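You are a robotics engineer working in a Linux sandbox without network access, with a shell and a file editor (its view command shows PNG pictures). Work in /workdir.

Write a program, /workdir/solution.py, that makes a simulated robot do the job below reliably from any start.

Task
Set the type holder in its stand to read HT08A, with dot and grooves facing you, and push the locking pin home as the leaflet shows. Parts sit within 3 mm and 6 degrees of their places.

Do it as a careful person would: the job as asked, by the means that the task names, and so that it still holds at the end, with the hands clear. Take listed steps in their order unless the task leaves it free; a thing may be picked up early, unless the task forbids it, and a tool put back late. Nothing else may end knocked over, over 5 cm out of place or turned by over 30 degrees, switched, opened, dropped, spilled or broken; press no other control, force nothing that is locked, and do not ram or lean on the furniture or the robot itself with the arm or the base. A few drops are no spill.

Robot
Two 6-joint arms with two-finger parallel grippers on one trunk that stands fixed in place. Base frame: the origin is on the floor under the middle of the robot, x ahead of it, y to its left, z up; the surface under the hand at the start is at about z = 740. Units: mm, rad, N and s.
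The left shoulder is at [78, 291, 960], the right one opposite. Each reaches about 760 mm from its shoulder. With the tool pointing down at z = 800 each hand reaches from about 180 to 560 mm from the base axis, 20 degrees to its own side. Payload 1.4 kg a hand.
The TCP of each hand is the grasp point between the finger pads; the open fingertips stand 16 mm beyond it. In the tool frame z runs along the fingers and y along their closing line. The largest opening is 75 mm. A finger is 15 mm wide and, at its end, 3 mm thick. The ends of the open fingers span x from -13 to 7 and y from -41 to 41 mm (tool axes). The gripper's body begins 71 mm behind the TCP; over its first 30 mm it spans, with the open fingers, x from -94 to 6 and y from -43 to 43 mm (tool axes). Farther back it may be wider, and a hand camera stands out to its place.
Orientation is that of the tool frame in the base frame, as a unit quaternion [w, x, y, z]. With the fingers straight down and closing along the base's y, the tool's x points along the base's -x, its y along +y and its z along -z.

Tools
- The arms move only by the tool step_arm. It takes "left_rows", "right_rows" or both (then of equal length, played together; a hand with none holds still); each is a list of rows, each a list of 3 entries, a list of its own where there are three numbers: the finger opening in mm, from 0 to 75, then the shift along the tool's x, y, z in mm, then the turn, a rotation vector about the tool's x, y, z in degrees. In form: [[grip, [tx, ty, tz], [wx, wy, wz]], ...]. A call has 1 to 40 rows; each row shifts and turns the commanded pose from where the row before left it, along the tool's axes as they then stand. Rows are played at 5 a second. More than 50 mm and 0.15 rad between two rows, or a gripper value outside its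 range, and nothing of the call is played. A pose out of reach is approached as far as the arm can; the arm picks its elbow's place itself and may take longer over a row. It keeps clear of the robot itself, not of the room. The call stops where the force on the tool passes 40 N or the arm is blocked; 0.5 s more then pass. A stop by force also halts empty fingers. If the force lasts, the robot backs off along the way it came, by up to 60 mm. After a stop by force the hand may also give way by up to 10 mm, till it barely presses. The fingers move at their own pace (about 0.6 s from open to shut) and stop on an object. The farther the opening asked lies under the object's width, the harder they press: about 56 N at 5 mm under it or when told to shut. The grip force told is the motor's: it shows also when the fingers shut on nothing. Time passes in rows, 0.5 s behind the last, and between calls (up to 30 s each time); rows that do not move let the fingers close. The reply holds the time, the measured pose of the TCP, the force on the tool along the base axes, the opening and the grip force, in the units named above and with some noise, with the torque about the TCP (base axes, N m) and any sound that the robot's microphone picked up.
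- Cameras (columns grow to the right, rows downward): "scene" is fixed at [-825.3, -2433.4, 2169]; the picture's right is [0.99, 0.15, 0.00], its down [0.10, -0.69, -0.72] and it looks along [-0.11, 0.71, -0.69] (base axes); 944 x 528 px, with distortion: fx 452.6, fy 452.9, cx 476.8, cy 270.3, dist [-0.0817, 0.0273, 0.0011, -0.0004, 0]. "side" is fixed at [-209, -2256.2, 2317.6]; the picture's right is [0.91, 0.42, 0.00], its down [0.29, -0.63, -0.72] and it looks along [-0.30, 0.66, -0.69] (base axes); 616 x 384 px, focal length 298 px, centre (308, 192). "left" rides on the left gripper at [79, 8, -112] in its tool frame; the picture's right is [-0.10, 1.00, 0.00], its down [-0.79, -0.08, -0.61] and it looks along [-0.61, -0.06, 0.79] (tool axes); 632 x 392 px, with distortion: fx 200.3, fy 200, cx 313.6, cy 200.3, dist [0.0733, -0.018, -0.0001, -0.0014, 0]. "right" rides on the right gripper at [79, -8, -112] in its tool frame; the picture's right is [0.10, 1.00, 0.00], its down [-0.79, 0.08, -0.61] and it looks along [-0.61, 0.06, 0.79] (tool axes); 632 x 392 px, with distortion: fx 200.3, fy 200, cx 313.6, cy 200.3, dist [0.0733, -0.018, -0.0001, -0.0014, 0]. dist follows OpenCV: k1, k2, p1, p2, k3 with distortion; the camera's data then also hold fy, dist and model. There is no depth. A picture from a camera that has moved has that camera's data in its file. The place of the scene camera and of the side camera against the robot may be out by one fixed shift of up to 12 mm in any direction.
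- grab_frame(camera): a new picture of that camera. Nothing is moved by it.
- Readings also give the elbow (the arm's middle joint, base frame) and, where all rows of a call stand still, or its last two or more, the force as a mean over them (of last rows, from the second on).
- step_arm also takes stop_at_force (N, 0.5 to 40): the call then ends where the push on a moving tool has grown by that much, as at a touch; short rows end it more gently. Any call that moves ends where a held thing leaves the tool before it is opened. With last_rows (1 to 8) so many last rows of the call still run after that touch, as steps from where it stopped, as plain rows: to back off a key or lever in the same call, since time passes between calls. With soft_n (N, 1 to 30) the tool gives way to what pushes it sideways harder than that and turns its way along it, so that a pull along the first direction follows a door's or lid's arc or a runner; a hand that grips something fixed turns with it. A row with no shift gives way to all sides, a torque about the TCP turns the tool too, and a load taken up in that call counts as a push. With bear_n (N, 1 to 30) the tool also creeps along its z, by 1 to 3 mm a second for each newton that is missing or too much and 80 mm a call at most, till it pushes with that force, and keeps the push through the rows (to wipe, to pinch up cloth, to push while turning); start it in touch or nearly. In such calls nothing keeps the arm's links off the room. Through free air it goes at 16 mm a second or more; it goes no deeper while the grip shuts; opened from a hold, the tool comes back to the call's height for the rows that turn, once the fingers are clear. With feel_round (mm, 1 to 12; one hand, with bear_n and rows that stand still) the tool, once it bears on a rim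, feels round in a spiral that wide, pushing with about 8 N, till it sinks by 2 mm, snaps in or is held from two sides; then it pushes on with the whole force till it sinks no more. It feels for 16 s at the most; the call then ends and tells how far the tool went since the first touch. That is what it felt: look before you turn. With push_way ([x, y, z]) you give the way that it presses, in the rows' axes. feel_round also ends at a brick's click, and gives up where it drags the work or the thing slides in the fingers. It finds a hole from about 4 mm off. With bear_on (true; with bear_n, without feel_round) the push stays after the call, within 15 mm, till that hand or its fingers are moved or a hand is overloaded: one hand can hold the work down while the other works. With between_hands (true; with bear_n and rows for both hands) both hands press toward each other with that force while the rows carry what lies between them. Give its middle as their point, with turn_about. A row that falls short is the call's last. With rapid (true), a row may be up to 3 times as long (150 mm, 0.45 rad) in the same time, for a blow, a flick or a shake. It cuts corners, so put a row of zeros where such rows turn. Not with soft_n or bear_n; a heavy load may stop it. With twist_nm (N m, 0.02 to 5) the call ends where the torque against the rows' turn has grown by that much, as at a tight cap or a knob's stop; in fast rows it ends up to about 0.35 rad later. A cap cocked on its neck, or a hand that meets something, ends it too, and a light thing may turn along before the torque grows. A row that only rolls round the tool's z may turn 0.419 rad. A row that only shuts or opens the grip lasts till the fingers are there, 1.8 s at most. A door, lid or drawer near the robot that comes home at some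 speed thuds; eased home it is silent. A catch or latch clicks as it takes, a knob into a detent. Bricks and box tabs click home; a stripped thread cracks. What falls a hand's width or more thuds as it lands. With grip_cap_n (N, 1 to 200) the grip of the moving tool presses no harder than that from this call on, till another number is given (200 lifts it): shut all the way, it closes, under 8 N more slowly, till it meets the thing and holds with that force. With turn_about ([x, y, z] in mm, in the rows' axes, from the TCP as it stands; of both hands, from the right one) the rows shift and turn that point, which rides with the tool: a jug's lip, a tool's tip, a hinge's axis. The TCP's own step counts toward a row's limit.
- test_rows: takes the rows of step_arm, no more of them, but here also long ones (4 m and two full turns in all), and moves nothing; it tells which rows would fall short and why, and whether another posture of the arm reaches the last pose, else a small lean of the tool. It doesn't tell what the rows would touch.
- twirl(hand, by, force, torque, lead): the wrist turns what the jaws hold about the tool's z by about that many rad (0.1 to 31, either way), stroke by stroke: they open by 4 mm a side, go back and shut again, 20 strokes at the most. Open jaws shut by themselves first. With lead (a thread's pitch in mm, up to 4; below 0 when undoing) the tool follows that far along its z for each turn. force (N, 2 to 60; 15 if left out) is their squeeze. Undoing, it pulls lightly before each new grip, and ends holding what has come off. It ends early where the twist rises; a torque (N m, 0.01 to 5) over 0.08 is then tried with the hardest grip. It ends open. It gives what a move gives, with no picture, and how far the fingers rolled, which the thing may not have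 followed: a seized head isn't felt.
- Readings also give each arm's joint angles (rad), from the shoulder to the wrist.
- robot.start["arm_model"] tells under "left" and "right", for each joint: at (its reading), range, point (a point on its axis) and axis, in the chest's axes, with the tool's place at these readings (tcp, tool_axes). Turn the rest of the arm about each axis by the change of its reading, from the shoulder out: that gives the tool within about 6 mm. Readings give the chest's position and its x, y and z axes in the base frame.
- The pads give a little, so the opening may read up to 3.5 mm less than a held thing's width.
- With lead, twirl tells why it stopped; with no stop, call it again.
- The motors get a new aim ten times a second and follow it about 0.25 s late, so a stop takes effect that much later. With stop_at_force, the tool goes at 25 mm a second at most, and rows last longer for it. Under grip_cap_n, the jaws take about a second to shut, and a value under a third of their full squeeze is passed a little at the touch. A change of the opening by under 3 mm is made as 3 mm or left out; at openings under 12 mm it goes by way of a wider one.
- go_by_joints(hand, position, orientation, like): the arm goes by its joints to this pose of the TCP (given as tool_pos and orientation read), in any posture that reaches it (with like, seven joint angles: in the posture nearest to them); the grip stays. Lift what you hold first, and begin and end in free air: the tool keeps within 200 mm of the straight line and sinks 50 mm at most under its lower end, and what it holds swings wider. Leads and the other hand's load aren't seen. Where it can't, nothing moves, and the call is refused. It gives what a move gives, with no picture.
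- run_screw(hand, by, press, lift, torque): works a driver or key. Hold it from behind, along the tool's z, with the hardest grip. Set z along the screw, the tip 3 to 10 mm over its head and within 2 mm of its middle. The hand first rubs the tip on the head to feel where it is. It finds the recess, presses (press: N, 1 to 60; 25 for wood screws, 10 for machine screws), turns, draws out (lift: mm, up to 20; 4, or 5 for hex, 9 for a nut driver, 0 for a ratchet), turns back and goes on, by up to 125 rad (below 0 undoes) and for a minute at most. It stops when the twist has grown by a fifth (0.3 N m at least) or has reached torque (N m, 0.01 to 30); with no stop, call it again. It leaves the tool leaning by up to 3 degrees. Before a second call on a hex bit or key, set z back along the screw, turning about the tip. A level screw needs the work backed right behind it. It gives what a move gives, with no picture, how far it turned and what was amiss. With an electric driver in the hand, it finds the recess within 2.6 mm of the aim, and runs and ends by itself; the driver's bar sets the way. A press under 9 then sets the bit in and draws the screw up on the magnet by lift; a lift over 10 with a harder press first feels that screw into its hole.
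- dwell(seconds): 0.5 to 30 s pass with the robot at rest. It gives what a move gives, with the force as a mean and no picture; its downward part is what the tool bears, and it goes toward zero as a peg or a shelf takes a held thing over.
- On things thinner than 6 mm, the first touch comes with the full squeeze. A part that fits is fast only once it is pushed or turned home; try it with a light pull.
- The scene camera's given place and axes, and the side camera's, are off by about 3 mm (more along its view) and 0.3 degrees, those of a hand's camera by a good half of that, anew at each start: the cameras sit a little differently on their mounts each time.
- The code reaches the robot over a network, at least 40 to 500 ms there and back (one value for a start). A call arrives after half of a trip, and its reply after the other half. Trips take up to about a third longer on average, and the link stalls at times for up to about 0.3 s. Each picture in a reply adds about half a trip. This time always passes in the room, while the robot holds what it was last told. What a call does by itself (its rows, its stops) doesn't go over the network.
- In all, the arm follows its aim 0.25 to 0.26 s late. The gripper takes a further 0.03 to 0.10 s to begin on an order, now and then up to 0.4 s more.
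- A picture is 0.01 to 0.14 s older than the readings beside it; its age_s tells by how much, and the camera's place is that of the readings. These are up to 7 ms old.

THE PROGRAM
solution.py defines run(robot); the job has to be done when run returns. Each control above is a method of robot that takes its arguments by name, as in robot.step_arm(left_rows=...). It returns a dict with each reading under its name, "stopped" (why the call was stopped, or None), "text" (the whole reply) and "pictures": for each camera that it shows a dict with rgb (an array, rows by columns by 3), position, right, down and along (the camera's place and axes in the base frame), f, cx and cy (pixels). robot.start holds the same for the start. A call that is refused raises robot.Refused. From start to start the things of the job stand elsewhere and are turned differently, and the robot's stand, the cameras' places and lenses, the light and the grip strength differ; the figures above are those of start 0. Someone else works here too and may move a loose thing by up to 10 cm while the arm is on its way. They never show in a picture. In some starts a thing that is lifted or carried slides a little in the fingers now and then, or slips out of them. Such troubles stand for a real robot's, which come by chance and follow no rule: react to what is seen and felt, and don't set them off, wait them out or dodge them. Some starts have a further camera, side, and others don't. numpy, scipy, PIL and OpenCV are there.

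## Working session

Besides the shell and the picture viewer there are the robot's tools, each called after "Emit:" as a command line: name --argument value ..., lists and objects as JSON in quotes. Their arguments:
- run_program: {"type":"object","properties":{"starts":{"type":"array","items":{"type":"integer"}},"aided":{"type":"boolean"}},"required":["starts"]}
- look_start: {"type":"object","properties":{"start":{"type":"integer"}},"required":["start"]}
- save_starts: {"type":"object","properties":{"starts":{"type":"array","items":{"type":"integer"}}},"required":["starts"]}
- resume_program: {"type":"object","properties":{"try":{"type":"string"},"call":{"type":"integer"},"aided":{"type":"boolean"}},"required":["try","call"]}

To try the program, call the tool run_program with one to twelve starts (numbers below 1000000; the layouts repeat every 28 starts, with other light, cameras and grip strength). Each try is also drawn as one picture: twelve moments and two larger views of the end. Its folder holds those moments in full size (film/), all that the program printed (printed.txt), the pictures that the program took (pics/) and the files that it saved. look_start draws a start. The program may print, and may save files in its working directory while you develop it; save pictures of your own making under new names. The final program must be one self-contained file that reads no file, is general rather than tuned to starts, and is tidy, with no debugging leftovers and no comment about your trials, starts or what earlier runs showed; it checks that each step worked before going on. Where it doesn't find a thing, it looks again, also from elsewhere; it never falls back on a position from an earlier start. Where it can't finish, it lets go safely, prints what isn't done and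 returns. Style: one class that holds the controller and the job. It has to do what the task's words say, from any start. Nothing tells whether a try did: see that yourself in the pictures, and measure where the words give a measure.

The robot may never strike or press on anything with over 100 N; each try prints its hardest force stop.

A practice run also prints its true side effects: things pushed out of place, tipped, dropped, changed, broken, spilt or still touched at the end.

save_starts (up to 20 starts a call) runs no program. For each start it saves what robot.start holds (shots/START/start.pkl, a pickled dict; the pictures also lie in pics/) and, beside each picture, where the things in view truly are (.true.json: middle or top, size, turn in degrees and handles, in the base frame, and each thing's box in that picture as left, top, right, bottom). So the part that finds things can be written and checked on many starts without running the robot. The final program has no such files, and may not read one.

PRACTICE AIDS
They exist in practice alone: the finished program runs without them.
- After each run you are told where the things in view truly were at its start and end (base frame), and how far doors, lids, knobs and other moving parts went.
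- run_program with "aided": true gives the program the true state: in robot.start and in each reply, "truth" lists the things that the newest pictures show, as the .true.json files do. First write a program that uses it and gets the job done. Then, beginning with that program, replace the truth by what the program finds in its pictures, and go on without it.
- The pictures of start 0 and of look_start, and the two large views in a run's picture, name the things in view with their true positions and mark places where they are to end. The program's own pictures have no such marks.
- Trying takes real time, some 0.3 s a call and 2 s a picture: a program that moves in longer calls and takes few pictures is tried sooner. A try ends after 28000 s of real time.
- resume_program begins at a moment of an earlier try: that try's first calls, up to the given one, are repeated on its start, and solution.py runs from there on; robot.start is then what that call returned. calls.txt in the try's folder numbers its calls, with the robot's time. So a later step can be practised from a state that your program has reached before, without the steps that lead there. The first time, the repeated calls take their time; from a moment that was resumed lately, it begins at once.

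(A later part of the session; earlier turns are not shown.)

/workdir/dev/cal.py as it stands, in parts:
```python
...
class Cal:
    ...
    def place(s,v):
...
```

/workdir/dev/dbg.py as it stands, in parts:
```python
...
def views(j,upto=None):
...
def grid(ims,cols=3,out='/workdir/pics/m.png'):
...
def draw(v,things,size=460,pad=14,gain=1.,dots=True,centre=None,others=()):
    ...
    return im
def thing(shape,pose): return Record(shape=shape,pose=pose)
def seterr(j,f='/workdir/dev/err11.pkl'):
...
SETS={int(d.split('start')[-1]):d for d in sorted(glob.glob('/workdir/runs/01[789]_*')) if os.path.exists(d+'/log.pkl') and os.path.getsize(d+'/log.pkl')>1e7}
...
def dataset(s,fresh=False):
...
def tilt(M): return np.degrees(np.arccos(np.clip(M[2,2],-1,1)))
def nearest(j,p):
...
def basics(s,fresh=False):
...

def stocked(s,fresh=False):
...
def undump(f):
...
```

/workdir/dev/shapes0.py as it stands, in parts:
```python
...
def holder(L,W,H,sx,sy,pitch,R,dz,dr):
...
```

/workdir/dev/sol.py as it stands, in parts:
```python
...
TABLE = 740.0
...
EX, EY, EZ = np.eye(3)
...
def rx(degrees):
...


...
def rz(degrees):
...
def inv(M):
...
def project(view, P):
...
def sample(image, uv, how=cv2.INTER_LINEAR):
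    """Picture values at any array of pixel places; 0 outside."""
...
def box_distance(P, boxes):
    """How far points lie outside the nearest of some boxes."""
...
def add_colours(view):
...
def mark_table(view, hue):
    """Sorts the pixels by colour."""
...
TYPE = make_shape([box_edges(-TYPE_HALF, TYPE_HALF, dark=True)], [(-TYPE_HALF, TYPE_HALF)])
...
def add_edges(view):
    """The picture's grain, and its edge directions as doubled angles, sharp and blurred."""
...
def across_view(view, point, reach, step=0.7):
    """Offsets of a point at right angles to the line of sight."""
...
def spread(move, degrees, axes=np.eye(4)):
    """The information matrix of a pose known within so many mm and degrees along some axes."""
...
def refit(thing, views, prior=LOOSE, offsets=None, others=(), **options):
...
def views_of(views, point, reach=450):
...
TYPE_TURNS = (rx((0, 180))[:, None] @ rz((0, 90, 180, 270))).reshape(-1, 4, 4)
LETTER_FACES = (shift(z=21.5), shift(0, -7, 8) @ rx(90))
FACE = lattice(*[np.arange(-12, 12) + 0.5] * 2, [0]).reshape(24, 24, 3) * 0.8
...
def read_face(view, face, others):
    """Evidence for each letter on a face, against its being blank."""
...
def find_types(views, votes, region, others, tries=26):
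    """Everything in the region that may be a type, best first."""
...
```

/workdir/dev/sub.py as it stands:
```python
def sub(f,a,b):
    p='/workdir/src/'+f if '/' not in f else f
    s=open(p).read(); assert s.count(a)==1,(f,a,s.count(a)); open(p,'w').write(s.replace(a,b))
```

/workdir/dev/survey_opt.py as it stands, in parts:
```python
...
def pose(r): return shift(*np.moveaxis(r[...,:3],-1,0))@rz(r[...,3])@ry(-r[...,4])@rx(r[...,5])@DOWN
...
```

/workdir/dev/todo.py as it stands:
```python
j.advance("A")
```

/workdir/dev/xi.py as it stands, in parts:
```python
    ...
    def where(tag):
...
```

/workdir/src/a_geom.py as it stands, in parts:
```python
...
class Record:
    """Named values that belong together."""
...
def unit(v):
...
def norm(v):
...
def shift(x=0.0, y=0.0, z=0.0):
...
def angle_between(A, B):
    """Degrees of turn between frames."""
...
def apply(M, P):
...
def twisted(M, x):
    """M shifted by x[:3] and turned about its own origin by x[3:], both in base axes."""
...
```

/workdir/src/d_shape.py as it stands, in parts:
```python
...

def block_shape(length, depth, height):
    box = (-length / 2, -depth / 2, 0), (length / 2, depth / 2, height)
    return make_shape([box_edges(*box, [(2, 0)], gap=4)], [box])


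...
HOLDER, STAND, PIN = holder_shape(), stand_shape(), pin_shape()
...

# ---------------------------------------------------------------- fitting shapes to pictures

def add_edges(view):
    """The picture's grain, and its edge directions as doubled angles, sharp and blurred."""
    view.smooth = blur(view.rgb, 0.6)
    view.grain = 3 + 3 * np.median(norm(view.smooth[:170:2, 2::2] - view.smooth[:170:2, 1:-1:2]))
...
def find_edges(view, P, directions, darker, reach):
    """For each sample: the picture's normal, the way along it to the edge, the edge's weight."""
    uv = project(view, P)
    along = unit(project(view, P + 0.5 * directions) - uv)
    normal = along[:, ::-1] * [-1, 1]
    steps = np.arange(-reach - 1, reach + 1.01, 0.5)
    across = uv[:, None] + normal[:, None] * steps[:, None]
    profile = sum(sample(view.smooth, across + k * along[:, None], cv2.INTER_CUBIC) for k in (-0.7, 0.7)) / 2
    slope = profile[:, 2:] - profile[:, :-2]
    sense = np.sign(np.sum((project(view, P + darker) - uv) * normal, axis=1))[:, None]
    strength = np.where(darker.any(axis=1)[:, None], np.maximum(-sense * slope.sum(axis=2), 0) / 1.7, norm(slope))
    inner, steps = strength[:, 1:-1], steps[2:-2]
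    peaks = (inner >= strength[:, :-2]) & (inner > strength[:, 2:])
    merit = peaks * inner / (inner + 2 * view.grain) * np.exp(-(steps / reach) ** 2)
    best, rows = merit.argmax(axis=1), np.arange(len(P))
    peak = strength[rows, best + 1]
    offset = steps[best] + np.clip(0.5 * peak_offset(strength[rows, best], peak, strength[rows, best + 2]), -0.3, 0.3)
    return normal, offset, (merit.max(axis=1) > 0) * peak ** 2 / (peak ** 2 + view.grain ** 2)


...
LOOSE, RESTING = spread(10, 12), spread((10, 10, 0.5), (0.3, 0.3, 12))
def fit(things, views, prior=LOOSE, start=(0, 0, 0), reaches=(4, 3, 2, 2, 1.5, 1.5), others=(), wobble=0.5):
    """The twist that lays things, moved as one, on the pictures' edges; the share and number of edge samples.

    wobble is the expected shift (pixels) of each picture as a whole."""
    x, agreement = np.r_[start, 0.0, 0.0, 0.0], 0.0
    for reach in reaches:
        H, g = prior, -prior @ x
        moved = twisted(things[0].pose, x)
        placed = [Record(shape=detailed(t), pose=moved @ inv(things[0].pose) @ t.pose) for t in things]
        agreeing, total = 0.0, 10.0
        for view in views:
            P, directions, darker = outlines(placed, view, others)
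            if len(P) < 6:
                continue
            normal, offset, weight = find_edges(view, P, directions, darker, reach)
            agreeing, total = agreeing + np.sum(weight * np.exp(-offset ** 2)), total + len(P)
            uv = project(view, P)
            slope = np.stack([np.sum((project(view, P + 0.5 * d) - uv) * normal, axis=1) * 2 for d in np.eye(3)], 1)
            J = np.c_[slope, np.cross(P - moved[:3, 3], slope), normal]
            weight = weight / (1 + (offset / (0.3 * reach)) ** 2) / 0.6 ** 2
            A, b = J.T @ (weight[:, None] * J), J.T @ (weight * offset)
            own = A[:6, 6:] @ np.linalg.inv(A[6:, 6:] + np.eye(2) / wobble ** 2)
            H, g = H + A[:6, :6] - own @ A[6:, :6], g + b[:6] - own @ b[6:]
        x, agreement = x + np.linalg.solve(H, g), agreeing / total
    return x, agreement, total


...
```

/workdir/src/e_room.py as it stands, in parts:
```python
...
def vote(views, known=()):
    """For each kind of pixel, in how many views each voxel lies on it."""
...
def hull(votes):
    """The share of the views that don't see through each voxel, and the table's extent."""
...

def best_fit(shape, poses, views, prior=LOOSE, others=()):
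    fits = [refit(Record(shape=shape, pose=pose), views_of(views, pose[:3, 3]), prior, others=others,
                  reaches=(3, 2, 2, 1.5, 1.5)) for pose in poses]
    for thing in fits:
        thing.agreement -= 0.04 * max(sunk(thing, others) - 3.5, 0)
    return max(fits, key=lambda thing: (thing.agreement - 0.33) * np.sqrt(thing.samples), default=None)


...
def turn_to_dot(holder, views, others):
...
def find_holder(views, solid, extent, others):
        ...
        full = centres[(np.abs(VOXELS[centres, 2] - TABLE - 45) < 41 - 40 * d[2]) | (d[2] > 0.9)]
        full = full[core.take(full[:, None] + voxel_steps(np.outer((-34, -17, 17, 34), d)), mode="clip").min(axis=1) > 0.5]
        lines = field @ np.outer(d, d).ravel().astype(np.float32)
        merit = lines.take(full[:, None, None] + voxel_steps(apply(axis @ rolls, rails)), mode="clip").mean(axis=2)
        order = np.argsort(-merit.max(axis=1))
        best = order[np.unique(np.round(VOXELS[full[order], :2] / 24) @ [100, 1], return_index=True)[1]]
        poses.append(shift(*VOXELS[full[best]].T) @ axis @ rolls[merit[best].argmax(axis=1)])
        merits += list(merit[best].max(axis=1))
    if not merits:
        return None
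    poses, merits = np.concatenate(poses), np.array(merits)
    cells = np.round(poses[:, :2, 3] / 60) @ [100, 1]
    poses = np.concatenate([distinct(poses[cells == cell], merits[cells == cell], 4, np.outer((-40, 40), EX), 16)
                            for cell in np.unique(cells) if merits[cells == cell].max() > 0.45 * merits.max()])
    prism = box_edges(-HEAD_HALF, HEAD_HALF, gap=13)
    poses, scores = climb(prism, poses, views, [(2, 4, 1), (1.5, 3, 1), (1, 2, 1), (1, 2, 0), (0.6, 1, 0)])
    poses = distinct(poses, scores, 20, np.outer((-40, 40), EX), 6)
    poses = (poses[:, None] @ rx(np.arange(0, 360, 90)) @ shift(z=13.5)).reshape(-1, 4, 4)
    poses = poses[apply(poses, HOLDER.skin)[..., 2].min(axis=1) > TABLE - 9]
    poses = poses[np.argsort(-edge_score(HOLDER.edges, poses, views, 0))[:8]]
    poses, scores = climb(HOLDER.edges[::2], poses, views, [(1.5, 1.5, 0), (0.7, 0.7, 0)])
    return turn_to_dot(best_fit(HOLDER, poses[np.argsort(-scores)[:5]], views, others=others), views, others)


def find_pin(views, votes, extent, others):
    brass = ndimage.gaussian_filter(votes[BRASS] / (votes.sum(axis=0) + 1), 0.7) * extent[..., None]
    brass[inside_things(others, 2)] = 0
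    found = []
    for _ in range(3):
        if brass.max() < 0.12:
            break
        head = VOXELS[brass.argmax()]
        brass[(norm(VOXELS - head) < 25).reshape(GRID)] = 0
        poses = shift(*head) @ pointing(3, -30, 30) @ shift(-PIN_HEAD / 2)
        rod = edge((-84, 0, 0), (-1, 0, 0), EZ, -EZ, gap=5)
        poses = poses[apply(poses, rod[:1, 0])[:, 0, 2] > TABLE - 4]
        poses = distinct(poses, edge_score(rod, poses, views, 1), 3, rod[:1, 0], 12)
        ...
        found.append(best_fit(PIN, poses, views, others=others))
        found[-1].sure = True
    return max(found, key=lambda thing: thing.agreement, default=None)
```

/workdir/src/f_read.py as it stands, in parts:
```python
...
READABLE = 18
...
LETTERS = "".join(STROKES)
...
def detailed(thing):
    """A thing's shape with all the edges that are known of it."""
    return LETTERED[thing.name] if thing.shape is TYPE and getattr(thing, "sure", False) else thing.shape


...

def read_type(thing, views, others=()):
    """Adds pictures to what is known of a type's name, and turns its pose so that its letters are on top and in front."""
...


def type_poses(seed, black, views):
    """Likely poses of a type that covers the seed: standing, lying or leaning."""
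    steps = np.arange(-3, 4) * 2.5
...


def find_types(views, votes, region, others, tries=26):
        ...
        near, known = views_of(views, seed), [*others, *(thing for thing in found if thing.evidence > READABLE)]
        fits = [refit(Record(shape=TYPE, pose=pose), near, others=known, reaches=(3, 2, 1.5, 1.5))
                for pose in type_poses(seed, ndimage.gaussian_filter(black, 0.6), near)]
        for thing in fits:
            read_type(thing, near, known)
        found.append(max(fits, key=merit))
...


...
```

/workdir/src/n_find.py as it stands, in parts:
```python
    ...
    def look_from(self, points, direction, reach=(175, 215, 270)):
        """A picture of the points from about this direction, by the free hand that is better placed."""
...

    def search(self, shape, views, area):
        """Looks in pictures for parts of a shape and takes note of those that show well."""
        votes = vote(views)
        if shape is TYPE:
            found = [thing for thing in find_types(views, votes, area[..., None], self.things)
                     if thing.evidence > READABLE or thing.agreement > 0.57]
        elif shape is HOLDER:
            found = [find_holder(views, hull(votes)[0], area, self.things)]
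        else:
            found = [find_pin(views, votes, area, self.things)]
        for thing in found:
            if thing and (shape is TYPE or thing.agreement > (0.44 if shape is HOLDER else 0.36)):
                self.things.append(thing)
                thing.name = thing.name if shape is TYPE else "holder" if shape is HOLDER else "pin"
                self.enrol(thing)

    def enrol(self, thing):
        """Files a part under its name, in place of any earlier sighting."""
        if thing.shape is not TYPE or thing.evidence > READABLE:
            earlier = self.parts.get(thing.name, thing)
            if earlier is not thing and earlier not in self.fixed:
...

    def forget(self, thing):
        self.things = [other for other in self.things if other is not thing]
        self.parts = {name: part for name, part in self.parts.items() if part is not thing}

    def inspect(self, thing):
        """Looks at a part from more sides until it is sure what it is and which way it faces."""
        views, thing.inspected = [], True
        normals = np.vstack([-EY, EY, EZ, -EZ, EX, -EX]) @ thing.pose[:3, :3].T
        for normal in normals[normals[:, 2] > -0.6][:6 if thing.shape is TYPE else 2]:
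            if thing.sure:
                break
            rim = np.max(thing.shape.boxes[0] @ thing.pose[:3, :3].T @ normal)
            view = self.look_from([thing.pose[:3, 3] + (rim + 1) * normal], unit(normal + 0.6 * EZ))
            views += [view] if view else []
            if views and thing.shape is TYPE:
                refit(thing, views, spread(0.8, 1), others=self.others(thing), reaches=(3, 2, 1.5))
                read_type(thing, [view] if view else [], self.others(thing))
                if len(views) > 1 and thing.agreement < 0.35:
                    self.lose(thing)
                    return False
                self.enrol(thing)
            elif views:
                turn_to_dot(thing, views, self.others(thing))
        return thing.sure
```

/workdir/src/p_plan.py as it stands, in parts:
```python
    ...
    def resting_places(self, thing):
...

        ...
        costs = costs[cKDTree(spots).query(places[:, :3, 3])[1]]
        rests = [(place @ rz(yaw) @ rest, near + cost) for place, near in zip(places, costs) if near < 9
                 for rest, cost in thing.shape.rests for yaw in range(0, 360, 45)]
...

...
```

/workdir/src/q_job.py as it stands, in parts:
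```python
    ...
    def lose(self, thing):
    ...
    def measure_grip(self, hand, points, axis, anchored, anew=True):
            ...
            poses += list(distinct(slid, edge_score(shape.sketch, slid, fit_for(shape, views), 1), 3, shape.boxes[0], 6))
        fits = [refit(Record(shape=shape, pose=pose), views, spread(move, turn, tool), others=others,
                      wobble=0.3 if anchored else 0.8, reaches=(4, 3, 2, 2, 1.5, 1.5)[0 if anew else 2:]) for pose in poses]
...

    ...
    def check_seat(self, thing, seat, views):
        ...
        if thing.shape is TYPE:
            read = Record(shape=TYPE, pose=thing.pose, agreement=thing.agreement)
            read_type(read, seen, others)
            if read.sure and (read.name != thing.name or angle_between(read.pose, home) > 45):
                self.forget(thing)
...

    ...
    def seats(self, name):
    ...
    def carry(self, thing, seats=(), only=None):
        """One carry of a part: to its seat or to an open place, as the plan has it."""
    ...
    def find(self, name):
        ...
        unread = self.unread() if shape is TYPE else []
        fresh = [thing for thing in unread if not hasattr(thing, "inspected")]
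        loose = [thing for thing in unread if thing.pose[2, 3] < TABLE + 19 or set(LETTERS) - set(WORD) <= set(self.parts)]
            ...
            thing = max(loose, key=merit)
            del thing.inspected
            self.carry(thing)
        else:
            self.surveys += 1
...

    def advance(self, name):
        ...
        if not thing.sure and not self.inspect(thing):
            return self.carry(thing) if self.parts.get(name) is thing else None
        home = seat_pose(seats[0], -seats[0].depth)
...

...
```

Emit:
resume_program --try "049_start6" --call 297

```text
start 6: the program ran to its end; ended at 724 s after 14 calls; force stops 0; side effects: none; picture: runs/050_start6/film.png
truly, at the start (base frame, mm): type holder middle [499.0, 287.0, 773.0], turned -123.0 degrees; figure eight type middle [327.0, -25.0, 761.0], turned -159.0 degrees; letter a type middle [433.0, 144.0, 747.0], turned -177.0 degrees; letter h type middle [201.0, -5.0, 761.0], turned 40.0 degrees; figure zero type middle [380.0, -48.0, 761.0], turned 103.0 degrees; letter t type middle [520.0, -16.0, 761.0], turned 25.0 degrees; locking pin middle [369.0, 150.0, 745.0], turned 78.0 degrees; large collet middle [265.0, -395.0, 760.0], turned -90.0 degrees; letter v type middle [267.0, 169.0, 767.0], turned -90.0 degrees; small collet middle [265.0, -330.0, 760.0], turned -90.0 degrees; letter m type middle [313.0, 123.0, 767.0], turned -90.0 degrees; knurled nut middle [270.0, -475.0, 752.0], turned -90.0 degrees; chuck body middle [355.0, -268.0, 779.0], turned -90.0 degrees; medium collet middle [265.0, -265.0, 760.0], turned -90.0 degrees; letter x type middle [267.0, 77.0, 767.0], turned -90.0 degrees; type block middle [290.0, 100.0, 748.0], turned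 -90.0 degrees
truly, at the end (base frame, mm): type holder middle [420.0, 50.0, 784.0], turned -90.0 degrees; figure eight type middle [419.0, 32.0, 818.0], turned -91.0 degrees; letter a type middle [433.0, 144.0, 747.0], turned -177.0 degrees; letter h type middle [420.0, 84.0, 818.0], turned -90.0 degrees; figure zero type middle [419.0, 49.0, 818.0], turned -90.0 degrees; letter t type middle [420.0, 67.0, 818.0], turned -92.0 degrees; locking pin middle [369.0, 150.0, 745.0], turned 78.0 degrees; letter m type middle [313.0, 123.0, 767.0], turned -90.0 degrees; letter v type middle [267.0, 169.0, 767.0], turned -90.0 degrees; type block middle [290.0, 100.0, 748.0], turned -90.0 degrees; holder block middle [507.0, 223.0, 759.0], turned -96.0 degrees; letter x type middle [267.0, 77.0, 767.0], turned -90.0 degrees; large collet middle [265.0, -395.0, 760.0], turned -90.0 degrees; small collet middle [265.0, -330.0, 760.0], turned -90.0 degrees; chuck body middle [355.0, -268.0, 779.0], turned -90.0 degrees; medium collet middle [265.0, -265.0, 760.0], turned -90.0 degrees
```

```bash
cd /workdir; ./L 6; cp runs/050_start6/*_insp.png pics/m.png
```

```text
runs/050_start6
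resume 676.9 /workdir/dev/ck/run/6_676.4.pkl
[297 t677] == CK A
[311 t723]   elev [31, 39, 57, 31, 77] [183, 221, 185, 195, 183]
[311 t723]   inspect A False a0.44 e16 [436.05 144.43 746.83] [  89.93    4.74 -176.88]
[311 t723]   find A False unread 1
[311 t723] end 16
```

View /workdir/pics/m.png

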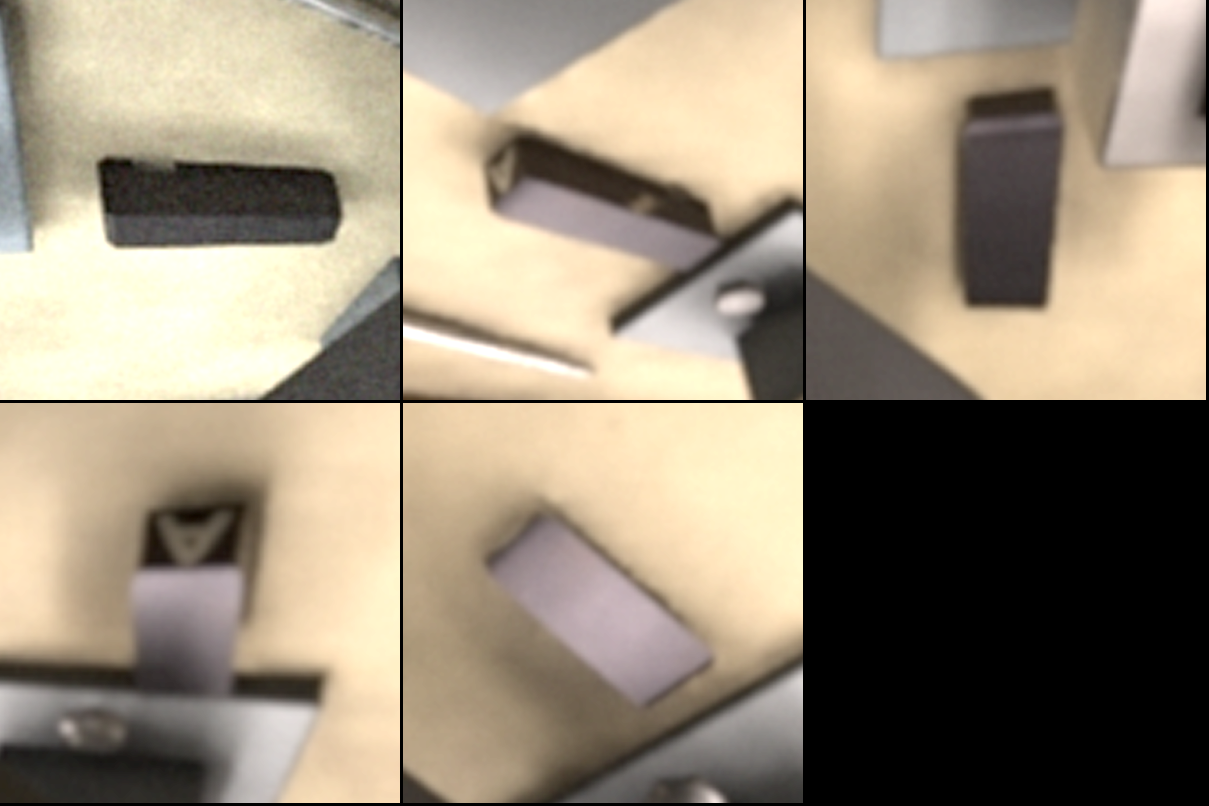

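```bash
cd /workdir/dev; cat > t5.py <<'E'
from dbg import *
R=undump(glob.glob('/workdir/runs/050_start6/*_insp.pkl')[0]); T=R.things[0]
for v in R.views: add_colours(v); add_edges(v); mark_table(v,R.hue[v.hand])
grid([draw(v,[T],size=300,others=R.others,gain=1.5) for v in R.views],5)
for v in R.views:
    E=np.array([[read_face(v,T.pose@t@f,R.others) for f in LETTER_FACES] for t in TYPE_TURNS])
    i=np.unravel_index(E.argmax(),E.shape); print(v.hand,E.max().round(1),i,np.sort(E.ravel())[::-1][:4], 'bright',np.exp(v.bright))
v=R.views[3]
for t in TYPE_TURNS[:1],TYPE_TURNS[4:5]:
    uv=project(v,apply(T.pose@t[0]@LETTER_FACES[0],FACE)); print((sample(v.grey,uv)[::2,::2]*100).astype(int)); break
E
python3 t5.py
```

```text
right 0.0 (np.int64(0), np.int64(0), np.int64(0)) [0. 0. 0. 0.] bright 125.91398
left 4.4 (np.int64(0), np.int64(0), np.int64(4)) [4.42 3.49 2.65 2.03] bright 141.16524
left 0.0 (np.int64(0), np.int64(0), np.int64(0)) [0. 0. 0. 0.] bright 120.45192
left 9.1 (np.int64(0), np.int64(0), np.int64(4)) [9.06 7.39 2.14 1.35] bright 105.31177
left 0.0 (np.int64(0), np.int64(0), np.int64(0)) [0. 0. 0. 0.] bright 108.183235
[[109 110 106 102 100 100  98  99  99  97  94  92]
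 [ 90  86  81  74  66  60  58  55  50  48  49  51]
 [ 54  43  37  34  35  37  40  41  44  52  80  91]
 [ 42  30  17  14  15  13  12  11  12  50  91  96]
 [ 37  27  15  24  29  21  14   9   8  43  86  93]
 [ 38  28  16  20  33  42  42  37  25  39  82  92]
 [ 42  34  18   4  15  38  38  43  48  46  80  93]
 [ 45  37  21   5  13  37  41  46  38  33  78  96]
 [ 49  38  25  11  26  42  38  22   9  24  76  97]
 [ 57  48  35  24  33  21   9   7   8  21  73  96]
 [ 68  62  51  24  18  21  27  34  38  48  71  85]
 [ 77  75  69  64  64  67  67  70  70  70  70  72]]
```

View /workdir/pics/m.png

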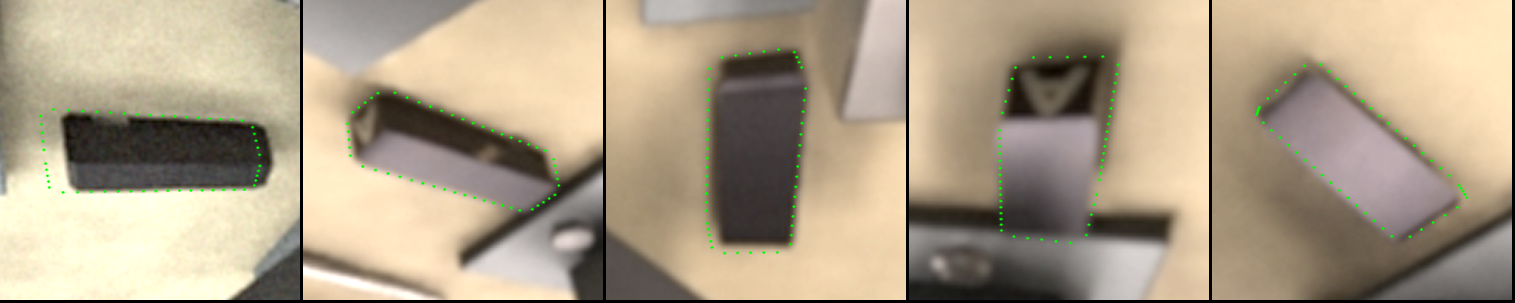

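```bash
cd /workdir/dev; cat > t6.py <<'E'
from dbg import *
def aligned(T,view,others):
    return refit(Record(shape=TYPE,pose=T.pose),[view],spread(2,0.5),across_view(view,T.pose[:3,3],4),others,reaches=(2,1.5,1.5),wobble=0.01)
R=undump(glob.glob('/workdir/runs/050_start6/*_insp.pkl')[0]); T=R.things[0]
for v in R.views: add_colours(v); add_edges(v); mark_table(v,R.hue[v.hand])
T.pose=shift(*T.pose[:3,3])@rz(-177)@rx(90)
for v in R.views:
    A=aligned(T,v,R.others)
    E=np.array([[read_face(v,A.pose@t@f,R.others) for f in LETTER_FACES] for t in TYPE_TURNS])
    print(v.hand,round(A.agreement,2),A.samples,A.pose[:3,3]-T.pose[:3,3],np.sort(E.ravel())[::-1][:4])
print(sorted(SETS))
for s in map(int,sys.argv[1:]):
    j,V,W,solid,ext,B=basics(s)
    F=find_types(V,W,ext[...,None],B)
    for t in F:
        if t.evidence<40:
            near=views_of(V,t.pose[:3,3]); A=[aligned(t,v,B) for v in near]; n=np.array([a.samples for a in A])
            E=sum(np.array([sum(read_face(v,a.pose@u@f,B) for f in LETTER_FACES) for u in TYPE_TURNS]) for a,v in zip(A,near))
            nn,d=nearest(j,t.pose[:3,3]); 
            if t.agreement>0.38 or norm(d)<25: print(s,t.name,f'e{t.evidence:.0f} a{t.agreement:.2f} n{t.samples:.0f} | e{np.max(E):.0f} a{np.dot([a.agreement for a in A],n)/n.sum():.2f}',(nn,d) if norm(d)<25 else t.pose[:3,3].round(),round(tilt(t.pose)))
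E
time python3 t6.py 6 8 14 7 2>&1 | cut -c1-150
```

```text
right 0.78 62.0 [ 1.38  3.54 -0.71] [0. 0. 0. 0.]
left 0.54 62.0 [0.54 0.01 0.26] [6.28 4.54 2.64 2.42]
left 0.46 56.0 [-0.49 -0.75  2.3 ] [0. 0. 0. 0.]
left 0.31 62.0 [-0.54 -1.19 -1.11] [15.35 12.45  3.7   0.89]
left 0.19 62.0 [-0.68 -0.83 -2.06] [0. 0. 0. 0.]
[3, 4, 6, 7, 8, 9, 14, 20, 25]
6 A e0 a0.61 n520 | e1 a0.63 ('A', array([ 2.6, -0. , -1.7])) 90
8 T e4 a0.70 n220 | e5 a0.58 ('8', array([ 6. , -4.3, -1.2])) 87
8 T e2 a0.54 n54 | e0 a0.34 [ 374. -328.  806.] 69
8 8 e-0 a0.40 n371 | e-0 a0.35 [528. 234. 748.] 92
8 H e0 a0.32 n298 | e0 a0.31 ('holder block', array([ 6.1, -5.4, 11.2])) 169
8 8 e3 a0.26 n241 | e5 a0.22 ('T', array([ 8.4, 10.8, -6.9])) 9
8 T e0 a0.27 n281 | e0 a0.20 ('T', array([  2.1, -24.8,   1.9])) 177
8 H e0 a0.18 n377 | e0 a0.19 ('T', array([-12.8, -16.2,  -6.4])) 160
14 0 e10 a0.74 n518 | e10 a0.66 ('0', array([-3.3, -2.1, -1.1])) 90
14 H e0 a0.60 n115 | e0 a0.39 [465.  46. 770.] 173
14 8 e3 a0.56 n249 | e4 a0.61 [558. 294. 807.] 90
14 T e2 a0.46 n216 | e2 a0.51 [541. 262. 806.] 76
14 H e0 a0.29 n426 | e0 a0.28 ('holder block', array([-4.6, -6.5,  0.4])) 169
7 H e0 a0.64 n62 | e0 a0.62 ('knurled nut', array([-14.7,  10.7,  -4.4])) 120
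7 H e0 a0.55 n62 | e0 a0.58 ('knurled nut', array([ 2.8, 23.6,  5.5])) 119
7 H e0 a0.49 n62 | e0 a0.50 [663. 440. 823.] 153
7 M e2 a0.39 n420 | e1 a0.37 [479. 112. 778.] 98
7 H e0 a0.39 n100 | e0 a0.31 [570. 182. 758.] 128
7 M e-0 a0.39 n366 | e-0 a0.36 [ 476. -162.  750.] 104
7 H e0 a0.35 n218 | e0 a0.34 ('holder block', array([ 8.1, -5.8,  7. ])) 152
real	0m55.038s
user	0m58.894s
sys	0m0.700s
```

```bash
cd /workdir/dev; cat > ed.py <<'E'
from sub import sub
sub('d_shape.py','''    strength = np.where(darker.any(axis=1)[:, None], np.maximum(-sense * slope.sum(axis=2), 0) / 1.7, norm(slope))
''','''    darkening = np.max(-sense[..., None] * slope @ DARK_SIDE.T, axis=2, initial=0)
    strength = np.where(darker.any(axis=1)[:, None], darkening, norm(slope))
''')
sub('d_shape.py','''# ---------------------------------------------------------------- fitting shapes to pictures
''','''# ---------------------------------------------------------------- fitting shapes to pictures

DARK_SIDE = np.array([(0.6, 0.6, 0.6), (0.6, 0.6, -1.2)])  # a dark thing has less light or, if it shines, less yellow

''')
sub('d_shape.py','''def block_shape(''','''def sighting(shape, pose, name=None):
    """A thing at a pose. It is sure once its name and the way it faces are known."""
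    return Record(shape=shape, pose=pose, name=name, sure=False, inspected=False, tally=0, evidence=0, agreement=0)


def block_shape(''')
sub('d_shape.py','placed = [Record(shape=detailed(t), pose=moved @ inv(things[0].pose) @ t.pose) for t in things]','placed = [sighting(detailed(t), moved @ inv(things[0].pose) @ t.pose) for t in things]')
sub('e_room.py','refit(Record(shape=shape, pose=pose), views_of','refit(sighting(shape, pose), views_of')
sub('e_room.py','''def best_fit(''','''def come_to_rest(thing, views, others):
    """Lays a part that is nearly flat on the table or on another thing exactly there; gives whether it is."""
    up = max(np.vstack([thing.pose[:3, :3].T, -thing.pose[:3, :3].T]), key=lambda axis: axis[2])
    pose = twisted(thing.pose, np.r_[0, 0, 0, np.cross(up, EZ)])
    lowest, steps = apply(pose, thing.shape.skin)[:, 2].min(), np.arange(6, -6, -0.25)
    plumb = np.r_[apply(pose, thing.shape.centre)[:2], lowest] + np.outer(steps, EZ)
    solid = plumb[:, 2] < TABLE
    for other in others:
        solid |= box_distance(apply(inv(other.pose), plumb), other.shape.boxes) < 0
    if up[2] < 0.985 or solid.argmax() == 0:
        return False
    flat = refit(sighting(detailed(thing), shift(z=steps[solid.argmax()]) @ pose), views_of(views, pose[:3, 3]), RESTING,
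                 others=others, reaches=(3, 2, 1.5, 1.5))
    if flat.agreement < thing.agreement - 0.1:
        return False
    thing.pose = flat.pose
    return True


def best_fit(''')
sub('f_read.py','thing.shape is TYPE and getattr(thing, "sure", False)','thing.shape is TYPE and thing.sure')
s=open('/workdir/src/f_read.py').read(); a=s.index('def read_type('); b=s.index('def type_poses(')
open('/workdir/src/f_read.py','w').write(s[:a]+'''def read_view(view, pose, others):
    """Evidence for each way round of a type at a pose, and each letter."""
    return np.array([sum(read_face(view, pose @ turn @ face, others) for face in LETTER_FACES) for turn in TYPE_TURNS])


def read_type(thing, evidence, others):
    """Adds evidence to what is known of a type, and turns its pose so that its letters are on top and in front."""
    tally = thing.tally + evidence + np.zeros((len(TYPE_TURNS), len(LETTERS)))
    taken = [other.name for other in others if other.sure]
    scores = tally - [8 * (letter in taken) for letter in LETTERS]
    turn, letter = np.unravel_index(scores.argmax(), scores.shape)
    thing.pose, thing.name, thing.evidence = thing.pose @ TYPE_TURNS[turn], LETTERS[letter], scores.max()
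    thing.tally = tally[angle_between((TYPE_TURNS[turn] @ TYPE_TURNS)[:, None], TYPE_TURNS).argmin(axis=1)]
    thing.sure = thing.evidence > max(READABLE, np.sort(scores.ravel())[-2] + 9)


def as_shown(thing, view, others):
    """A thing as one picture shows it, which may be a little out of place."""
    return refit(sighting(thing.shape, thing.pose), [view], spread(2, 0.5), across_view(view, thing.pose[:3, 3], 4), others,
                 reaches=(2, 1.5, 1.5), wobble=0.01)


'''+s[b:])
sub('f_read.py','refit(Record(shape=TYPE, pose=pose), near','refit(sighting(TYPE, pose), near')
sub('f_read.py','read_type(thing, near, known)','read_type(thing, sum(read_view(view, thing.pose, known) for view in near), known)')
sub('q_job.py','refit(Record(shape=shape, pose=pose), views, spread','refit(sighting(shape, pose), views, spread')
sub('q_job.py','''            read = Record(shape=TYPE, pose=thing.pose, agreement=thing.agreement)
            read_type(read, seen, others)
''','''            read = sighting(TYPE, thing.pose)
            read_type(read, sum(read_view(view, thing.pose, others) for view in seen), others)
''')
s=open('/workdir/src/n_find.py').read(); a=s.index('    def search('); b=s.index('    def enrol('); c=s.index('    def inspect(')
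open('/workdir/src/n_find.py','w').write(s[:a]+'''    def search(self, shape, views, area):
        """Looks in pictures for parts of a shape and takes note of those that show well."""
        votes, known = vote(views), self.others()
        if shape is TYPE:
            found, least = find_types(views, votes, area[..., None], known), 0.6
        elif shape is HOLDER:
            found, least = find_holder(views, hull(votes)[0], area, known), 0.44
        else:
            found, least = find_pin(views, votes, area, known), 0.36
        for thing in found:
            resting = shape is not PIN and come_to_rest(thing, views, known)
            if thing.evidence > READABLE or thing.agreement > (0.47 if resting and shape is TYPE else least):
                self.things.append(thing)
                self.enrol(thing)

'''+s[b:c]+'''    def inspect(self, thing):
        """Looks at a part from more sides until it is sure what it is and which way it faces."""
        def sides():
            for normal in np.array([EZ, -EZ, -EY, EY, EX, -EX] if thing.shape is TYPE else [-EY, EY]) @ thing.pose[:3, :3].T:
                yield normal, 0
            for swing in (-25, 25) if thing.evidence > 5 else ():
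                for normal in np.array([EZ, -EY]) @ thing.pose[:3, :3].T:
                    yield normal, swing

        views, agreements, others, thing.inspected = [], [], self.others(thing), True
        for normal, swing in sides():
            if thing.sure or normal[2] < -0.6:
                continue
            rim = np.max(thing.shape.boxes[0] @ thing.pose[:3, :3].T @ normal)
            view = self.look_from([thing.pose[:3, 3] + (rim + 1) * normal], apply(rz(swing), unit(normal + 0.6 * EZ)),
                                  (150, 180, 220))
            if view is None:
                continue
            shown = as_shown(thing, view, others)
            views, agreements = views + [view], agreements + [shown.agreement] * int(shown.samples > 35)
            if len(agreements) > 2 and np.median(agreements) < 0.36:
                self.lose(thing)
                return False
            if thing.shape is TYPE:
                read_type(thing, read_view(view, shown.pose, others), others)
                self.enrol(thing)
            else:
                turn_to_dot(thing, views, others)
        return thing.sure
''')
sub('e_room.py','''    if not merits:
        return None''','''    if not merits:
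        return []''')
sub('e_room.py','''    return turn_to_dot(best_fit(HOLDER, poses[np.argsort(-scores)[:5]], views, others=others), views, others)''','''    holder = best_fit(HOLDER, poses[np.argsort(-scores)[:5]], views, others=others)
    holder.name = "holder"
    return [turn_to_dot(holder, views, others)]''')
sub('e_room.py','''        found[-1].sure = True
    return max(found, key=lambda thing: thing.agreement, default=None)''','''        found[-1].name, found[-1].sure = "pin", True
    return sorted(found, key=lambda thing: thing.agreement)[-1:]''')
sub('n_find.py','''        if thing.shape is not TYPE or thing.evidence > READABLE:
''','''        self.parts = {name: part for name, part in self.parts.items() if part is not thing}
        if thing.shape is not TYPE or thing.evidence > READABLE:
''')
sub('p_plan.py','near + cost) for place','near + cost * (1 if thing.sure else 5)) for place')
sub('q_job.py','if not hasattr(thing, "inspected")]','if not thing.inspected]')
sub('q_job.py','''            del thing.inspected
            self.carry(thing)
''','''            thing.inspected = False
            self.carry(thing, self.seats(name), "rest")
''')
sub('q_job.py','return self.carry(thing) if self.parts.get(name) is thing else None','return self.carry(thing, seats, "rest") if self.parts.get(name) is thing else None')
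sub('/workdir/dev/dbg.py','def thing(shape,pose): return Record(shape=shape,pose=pose)','thing=sighting')
E
python3 ed.py; python3 build.py; cat > t7.py <<'E'
from dbg import *
R=undump(glob.glob('/workdir/runs/050_start6/*_insp.pkl')[0]); T=R.things[0]; O=[sighting(o.shape,o.pose) for o in R.others]
for v in R.views: add_colours(v); add_edges(v); mark_table(v,R.hue[v.hand])
T.pose=shift(*T.pose[:3,3])@rz(-177)@rx(90)
for v in R.views:
    A=as_shown(T,v,O); print(round(A.agreement,2),np.sort(read_view(v,A.pose,O).ravel())[::-1][:3],end=' | ')
print()
for s in map(int,sys.argv[1:]):
    j=stocked(s,True); j0,_=dataset(s); g=np.array(j0.T['type block']['centre'])
    print(s,' '.join(f"{t.name}{'' if t.sure else '?'}:{t.agreement:.2f}/{t.evidence:.0f}/z{t.pose[2,3]:.0f}/t{tilt(t.pose):.0f}" for t in j.things if t.name))
E
time python3 t7.py 3 4 6 7 8 9 14 20 25 2>&1 | grep -v ^stock
```

```text
0.78 [0. 0. 0.] | 0.55 [6.3  2.65 1.16] | 0.46 [0. 0. 0.] | 0.35 [15.68  4.7   3.76] | 0.29 [0. 0. 0.] | 
3 holder:0.68/0/z753/t90 pin:0.72/0/z747/t2 H:0.75/222/z761/t0 V:0.80/172/z767/t0 T:0.84/152/z761/t0 8:0.75/134/z761/t1 M:0.78/120/z766/t2 X:0.83/96/z766/t0 0:0.76/97/z761/t0 A:0.73/74/z762/t0
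4 holder:0.54/0/z790/t46 pin:0.64/0/z746/t2 V:0.70/213/z766/t0 T:0.58/217/z761/t0 X:0.72/134/z766/t1 M:0.64/139/z766/t1 A:0.65/134/z761/t1 0:0.74/125/z761/t1 8:0.60/135/z760/t2 H:0.64/71/z762/t0 H?:0.61/-8/z759/t165
6 holder:0.51/0/z805/t0 pin:0.59/0/z745/t2 8:0.67/174/z762/t1 H:0.54/174/z761/t0 T:0.68/158/z761/t1 V:0.73/111/z767/t1 0:0.71/107/z761/t0 X:0.73/100/z766/t0 M:0.67/85/z766/t0 A?:0.62/0/z746/t90
7 holder:0.69/0/z766/t74 pin:0.61/0/z746/t3 T:0.81/143/z761/t0 X:0.80/124/z766/t1 A:0.68/135/z761/t0 8:0.79/100/z761/t1 M:0.76/103/z766/t1 V:0.78/98/z766/t1 0?:0.80/86/z761/t0 H:0.73/53/z746/t90
8 holder:0.62/0/z806/t1 pin:0.62/0/z764/t6 A:0.77/186/z761/t0 V:0.79/155/z766/t0 H:0.84/140/z761/t0 T:0.70/148/z769/t1 X:0.77/141/z766/t0 M:0.69/138/z767/t0 0?:0.64/41/z761/t0 0?:0.71/0/z747/t90
9 holder:0.64/0/z806/t0 pin:0.50/0/z762/t9 A:0.68/153/z761/t0 8:0.69/144/z761/t1 M:0.71/136/z767/t1 H:0.80/124/z761/t0 V:0.59/140/z768/t1 0:0.70/127/z761/t1 X:0.64/105/z766/t1 T:0.81/58/z761/t0
14 holder:0.57/0/z805/t0 pin:0.66/0/z746/t3 V:0.77/208/z766/t1 X:0.83/130/z766/t1 M:0.74/133/z766/t2 T:0.73/116/z761/t0 H:0.79/108/z761/t0 A:0.65/71/z756/t60 8:0.73/41/z762/t1 0?:0.76/10/z746/t90
20 holder:0.61/0/z774/t64 pin:0.64/0/z747/t2 T:0.79/153/z761/t0 A:0.82/147/z761/t0 V:0.86/141/z767/t1 X:0.81/96/z767/t1 0?:0.74/81/z769/t0 H:0.82/69/z761/t0 8:0.73/74/z761/t0 M?:0.72/15/z762/t90 0?:0.71/0/z749/t92 M?:0.48/1/z747/t90
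25 holder:0.67/0/z791/t46 pin:0.60/0/z745/t1 V:0.83/188/z766/t1 M:0.79/133/z766/t1 A:0.79/130/z762/t0 X:0.78/122/z766/t2 8:0.81/113/z761/t1 H:0.77/108/z761/t0 T:0.59/108/z769/t0 0?:0.78/78/z761/t0 0?:0.60/0/z759/t160
real	4m13.952s
user	4m47.688s
sys	0m2.080s
```

```bash
cd /workdir; ./L 4 | grep -B5 -A4 'out of reach' | head -24; echo 'j.work()' > dev/todo.py
```

```text
[177 t414]   seat a0.54 [0.58, 0.49] [-0.1 -0.1  0.8  0.   0.9  0.5] 
[177 t414] == CK 0
[177 t414] plan 0 left c8.1 o30 [-0. -3. 18.] x[-0.  -1.  -0.2] z[ 0.   0.2 -1. ] low [ 7. -7.  0.]
[179 t423]   place a0.63 n126 [-0.9 -4.6 -0.  -0.2 -0.1 -1.4]
[181 t426]   place a0.63 n126 [-0.7 -1.3 -0.1 -0.4 -0.1 -0.7]
[182 t428] PLAY [249.04 -64.57 794.61] [178.27   5.98  40.88] None ["left hand out of reach, approached as far as the arm can: row 5 (row 5: the arm would meet the robot's bod
[182 t428] !! the left arm stopped short: out of reach
[185 t434] == CK 0
[185 t434] plan 0 left c8.5 o30 [-0. -3. 18.] x[-0.  -0.9 -0.3] z[ 0.   0.3 -0.9] low [ 7. -7.  0.]
[187 t439]   place a0.62 n126 [ 0.3  0.3 -0.1 -0.  -0.   0.3]
[189 t441]   place a0.62 n126 [-0.2 -0.3 -0.1 -0.   0.1  0.1]
```

Emit:
run_program --starts '[6,8,7,14,1,2,5,9]'

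```text
start 6: the program ran to its end; ended at 1557 s after 546 calls; force stops 0; side effects: none; picture: runs/051_start6/film.png
truly, at the start (base frame, mm): type holder middle [499.0, 287.0, 773.0], turned -123.0 degrees; figure eight type middle [327.0, -25.0, 761.0], turned -159.0 degrees; letter a type middle [433.0, 144.0, 747.0], turned -177.0 degrees; letter h type middle [201.0, -5.0, 761.0], turned 40.0 degrees; figure zero type middle [380.0, -48.0, 761.0], turned 103.0 degrees; letter t type middle [520.0, -16.0, 761.0], turned 25.0 degrees; locking pin middle [369.0, 150.0, 745.0], turned 78.0 degrees; large collet middle [265.0, -395.0, 760.0], turned -90.0 degrees; letter v type middle [267.0, 169.0, 767.0], turned -90.0 degrees; small collet middle [265.0, -330.0, 760.0], turned -90.0 degrees; letter m type middle [313.0, 123.0, 767.0], turned -90.0 degrees; knurled nut middle [270.0, -475.0, 752.0], turned -90.0 degrees; chuck body middle [355.0, -268.0, 779.0], turned -90.0 degrees; medium collet middle [265.0, -265.0, 760.0], turned -90.0 degrees; letter x type middle [267.0, 77.0, 767.0], turned -90.0 degrees; type block middle [290.0, 100.0, 748.0], turned -90.0 degrees
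truly, at the end (base frame, mm): type holder middle [420.0, 50.0, 784.0], turned -90.0 degrees; figure eight type middle [420.0, 33.0, 818.0], turned -90.0 degrees; letter a type middle [448.0, 243.0, 747.0], turned -176.0 degrees; letter h type middle [419.0, 84.0, 818.0], turned -90.0 degrees; figure zero type middle [420.0, 50.0, 818.0], turned -90.0 degrees; letter t type middle [420.0, 67.0, 818.0], turned -90.0 degrees; locking pin middle [369.0, 150.0, 745.0], turned 78.0 degrees; large collet middle [265.0, -395.0, 760.0], turned -90.0 degrees; small collet middle [265.0, -330.0, 760.0], turned -90.0 degrees; chuck body middle [355.0, -268.0, 779.0], turned -90.0 degrees; medium collet middle [265.0, -265.0, 760.0], turned -90.0 degrees; knurled nut middle [270.0, -475.0, 752.0], turned -90.0 degrees; chuck body middle [425.0, -268.0, 779.0], turned -90.0 degrees; letter v type middle [267.0, 169.0, 767.0], turned -90.0 degrees; chuck block middle [425.0, -268.0, 755.0], turned -90.0 degrees; chuck body middle [495.0, -268.0, 779.0], turned -90.0 degrees

start 8: the program did not end by itself; ended at 90 s after 42 calls; force stops 0; side effects: none; picture: runs/051_start8/film.png
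truly, at the start (base frame, mm): type holder middle [492.0, 332.0, 773.0], turned 169.0 degrees; figure eight type middle [583.0, 167.0, 747.0], turned -179.0 degrees; letter a type middle [485.0, -152.0, 761.0], turned -39.0 degrees; letter h type middle [466.0, -38.0, 761.0], turned -68.0 degrees; figure zero type middle [605.0, 185.0, 761.0], turned -119.0 degrees; letter t type middle [511.0, 162.0, 769.0], turned -125.0 degrees; locking pin middle [395.0, 71.0, 759.0], turned 80.0 degrees; large collet middle [365.0, -345.0, 760.0], turned -90.0 degrees; knurled nut middle [370.0, -425.0, 752.0], turned -90.0 degrees; letter v type middle [383.0, 226.0, 767.0], turned -99.0 degrees; small collet middle [365.0, -280.0, 760.0], turned -90.0 degrees; letter x type middle [368.0, 135.0, 767.0], turned -99.0 degrees; letter m type middle [421.0, 173.0, 767.0], turned -99.0 degrees; type block middle [395.0, 154.0, 748.0], turned -99.0 degrees; medium collet middle [365.0, -215.0, 760.0], turned -90.0 degrees; chuck body middle [455.0, -218.0, 779.0], turned -90.0 degrees
truly, at the end (base frame, mm): type holder middle [492.0, 332.0, 773.0], turned 169.0 degrees; figure eight type middle [583.0, 167.0, 747.0], turned -179.0 degrees; letter a type middle [485.0, -152.0, 761.0], turned -39.0 degrees; letter h type middle [466.0, -38.0, 761.0], turned -68.0 degrees; figure zero type middle [605.0, 185.0, 761.0], turned -119.0 degrees; letter t type middle [511.0, 162.0, 769.0], turned -125.0 degrees; locking pin middle [395.0, 71.0, 759.0], turned 80.0 degrees; large collet middle [365.0, -345.0, 760.0], turned -90.0 degrees; knurled nut middle [370.0, -425.0, 752.0], turned -90.0 degrees; small collet middle [365.0, -280.0, 760.0], turned -90.0 degrees; letter v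 type middle [383.0, 226.0, 767.0], turned -99.0 degrees; letter x type middle [368.0, 135.0, 767.0], turned -99.0 degrees; medium collet middle [365.0, -215.0, 760.0], turned -90.0 degrees; letter m type middle [421.0, 173.0, 767.0], turned -99.0 degrees; type block middle [395.0, 154.0, 748.0], turned -99.0 degrees; chuck body middle [455.0, -218.0, 779.0], turned -90.0 degrees

start 7: the simulator could not run this start; take another

start 14: the simulator could not run this start; take another

start 1: the simulator could not run this start; take another

start 2: the simulator could not run this start; take another

start 5: the simulator could not run this start; take another

start 9: the simulator could not run this start; take another
```

```bash
cd /workdir; free -m; ls runs | tail -9 | tr '\n' ' '; ls -la runs/051_start8 | head -12; cat runs/051_start8/printed.txt | tail -5; dmesg 2>/dev/null | tail -5; ps aux --sort=-rss | head -5 | cut -c1-150; ./L 6 'stock|!!|rest|NONE|False|find|inspect|end|elev'| head -24
```

```text
               total        used        free      shared  buff/cache   available
Mem:            3984         336        3214          13         657        3648
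Swap:              0           0           0
050_start6 051_start1 051_start14 051_start2 051_start5 051_start6 051_start7 051_start8 051_start9 total 1460
drwxr-xr-x  4 agent agent    4096 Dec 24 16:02 .
drwxr-xr-x 69 agent agent    4096 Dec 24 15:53 ..
-rw-r--r--  1 agent agent     826 Jan  1  1970 calls.txt
drwxr-xr-x  2 agent agent    4096 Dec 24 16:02 film
-rw-r--r--  1 agent agent 1470095 Jan  1  1970 film.png
-rw-r--r--  1 agent agent       0 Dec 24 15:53 log.txt
drwxr-xr-x  2 agent agent    4096 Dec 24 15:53 pics
-rw-r--r--  1 agent agent       0 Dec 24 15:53 printed.txt
-rw-r--r--  1 agent agent       0 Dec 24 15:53 prints.txt
-rw-r--r--  1 agent agent      65 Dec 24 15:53 solution.py
USER       PID %CPU %MEM    VSZ   RSS TTY      STAT START   TIME COMMAND
root         1  0.4  0.3  66112 13780 ?        S<Ll 11:56   1:05 /process_api --firecracker-init --addr 0.0.0.0:2024 --max-ws-buffer-size 32768 --bloc
agent      996  0.0  0.1   7112  4164 ?        R    16:15   0:00 ps aux --sort=-rss
agent      446  0.0  0.0   6176  3436 ?        Ss   11:56   0:00 bash /dev/fd/3
runs/051_start6
[42 t107] stock holder:0.52 pin:0.56 8:0.71 T:0.70 X:0.75 V:0.74 H:0.57 0:0.66 M:0.67 unread 1 stand [423.56  49.85 738.34] [ -0.09  -0.26 -89.87]
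[83 t216] !! the right arm stopped short: out of reach
[86 t223] plan H left c16.0 o30 [ 0.  0. 18.] x[-0.9  0.   0.3] z[-0.3  0.  -0.9] rest [300.  300.  761.5] [  0.   0. -90.]
[89 t238] !! the type H is not where it was
[101 t265]   find H [203.52  -7.87 761.08] [ 0.    0.51 40.28] unread 1
[105 t294] !! the right arm stopped short: out of reach
[111 t309] !! the right arm stopped short: out of reach
[114 t316] plan H left c16.2 o30 [-3.  0. 18.] x[-0.9  0.   0.3] z[-0.3  0.  -0.9] rest [300.  300.  761.5] [  0.   0. -90.]
[117 t332] !! the type H is not where it was
[129 t359]   find H [203.83  -7.81 761.23] [ 0.05  0.51 39.26] unread 1
[133 t391] !! the right arm stopped short: out of reach
[136 t397] plan H left c16.0 o30 [ 0.  0. 18.] x[-0.9  0.   0.3] z[-0.3  0.  -0.9] rest [300.  300.  761.5] [  0.   0. -90.]
[139 t413] !! the type H is not where it was
[151 t440]   find H [203.79  -7.69 761.19] [ 0.08  0.44 39.87] unread 1
[155 t471] !! the right arm stopped short: out of reach
[161 t488] !! the right arm stopped short: out of reach
[164 t495] plan H left c16.1 o30 [ 0.  0. 18.] x[-0.9  0.   0.3] z[-0.3  0.  -0.9] rest [300.  300.  761.5] [  0.   0. -90.]
[270 t752] !! the type T isn't home
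[311 t841] plan 0 left c14.3 o30 [0. 0. 0.] x[ 1.  -0.  -0.2] z[-0.2  0.  -1. ] rest [340.  300.  761.5] [  0.   0. -90.]
[407 t1080]   elev [39, 57, 88] [167, 190, 188]
[407 t1080]   inspect A False a0.64 e-1 [435.45 143.46 746.03] [89.98 -0.07  3.71]
[407 t1080]   find A False unread 0
[419 t1109]   find A False unread 3
```

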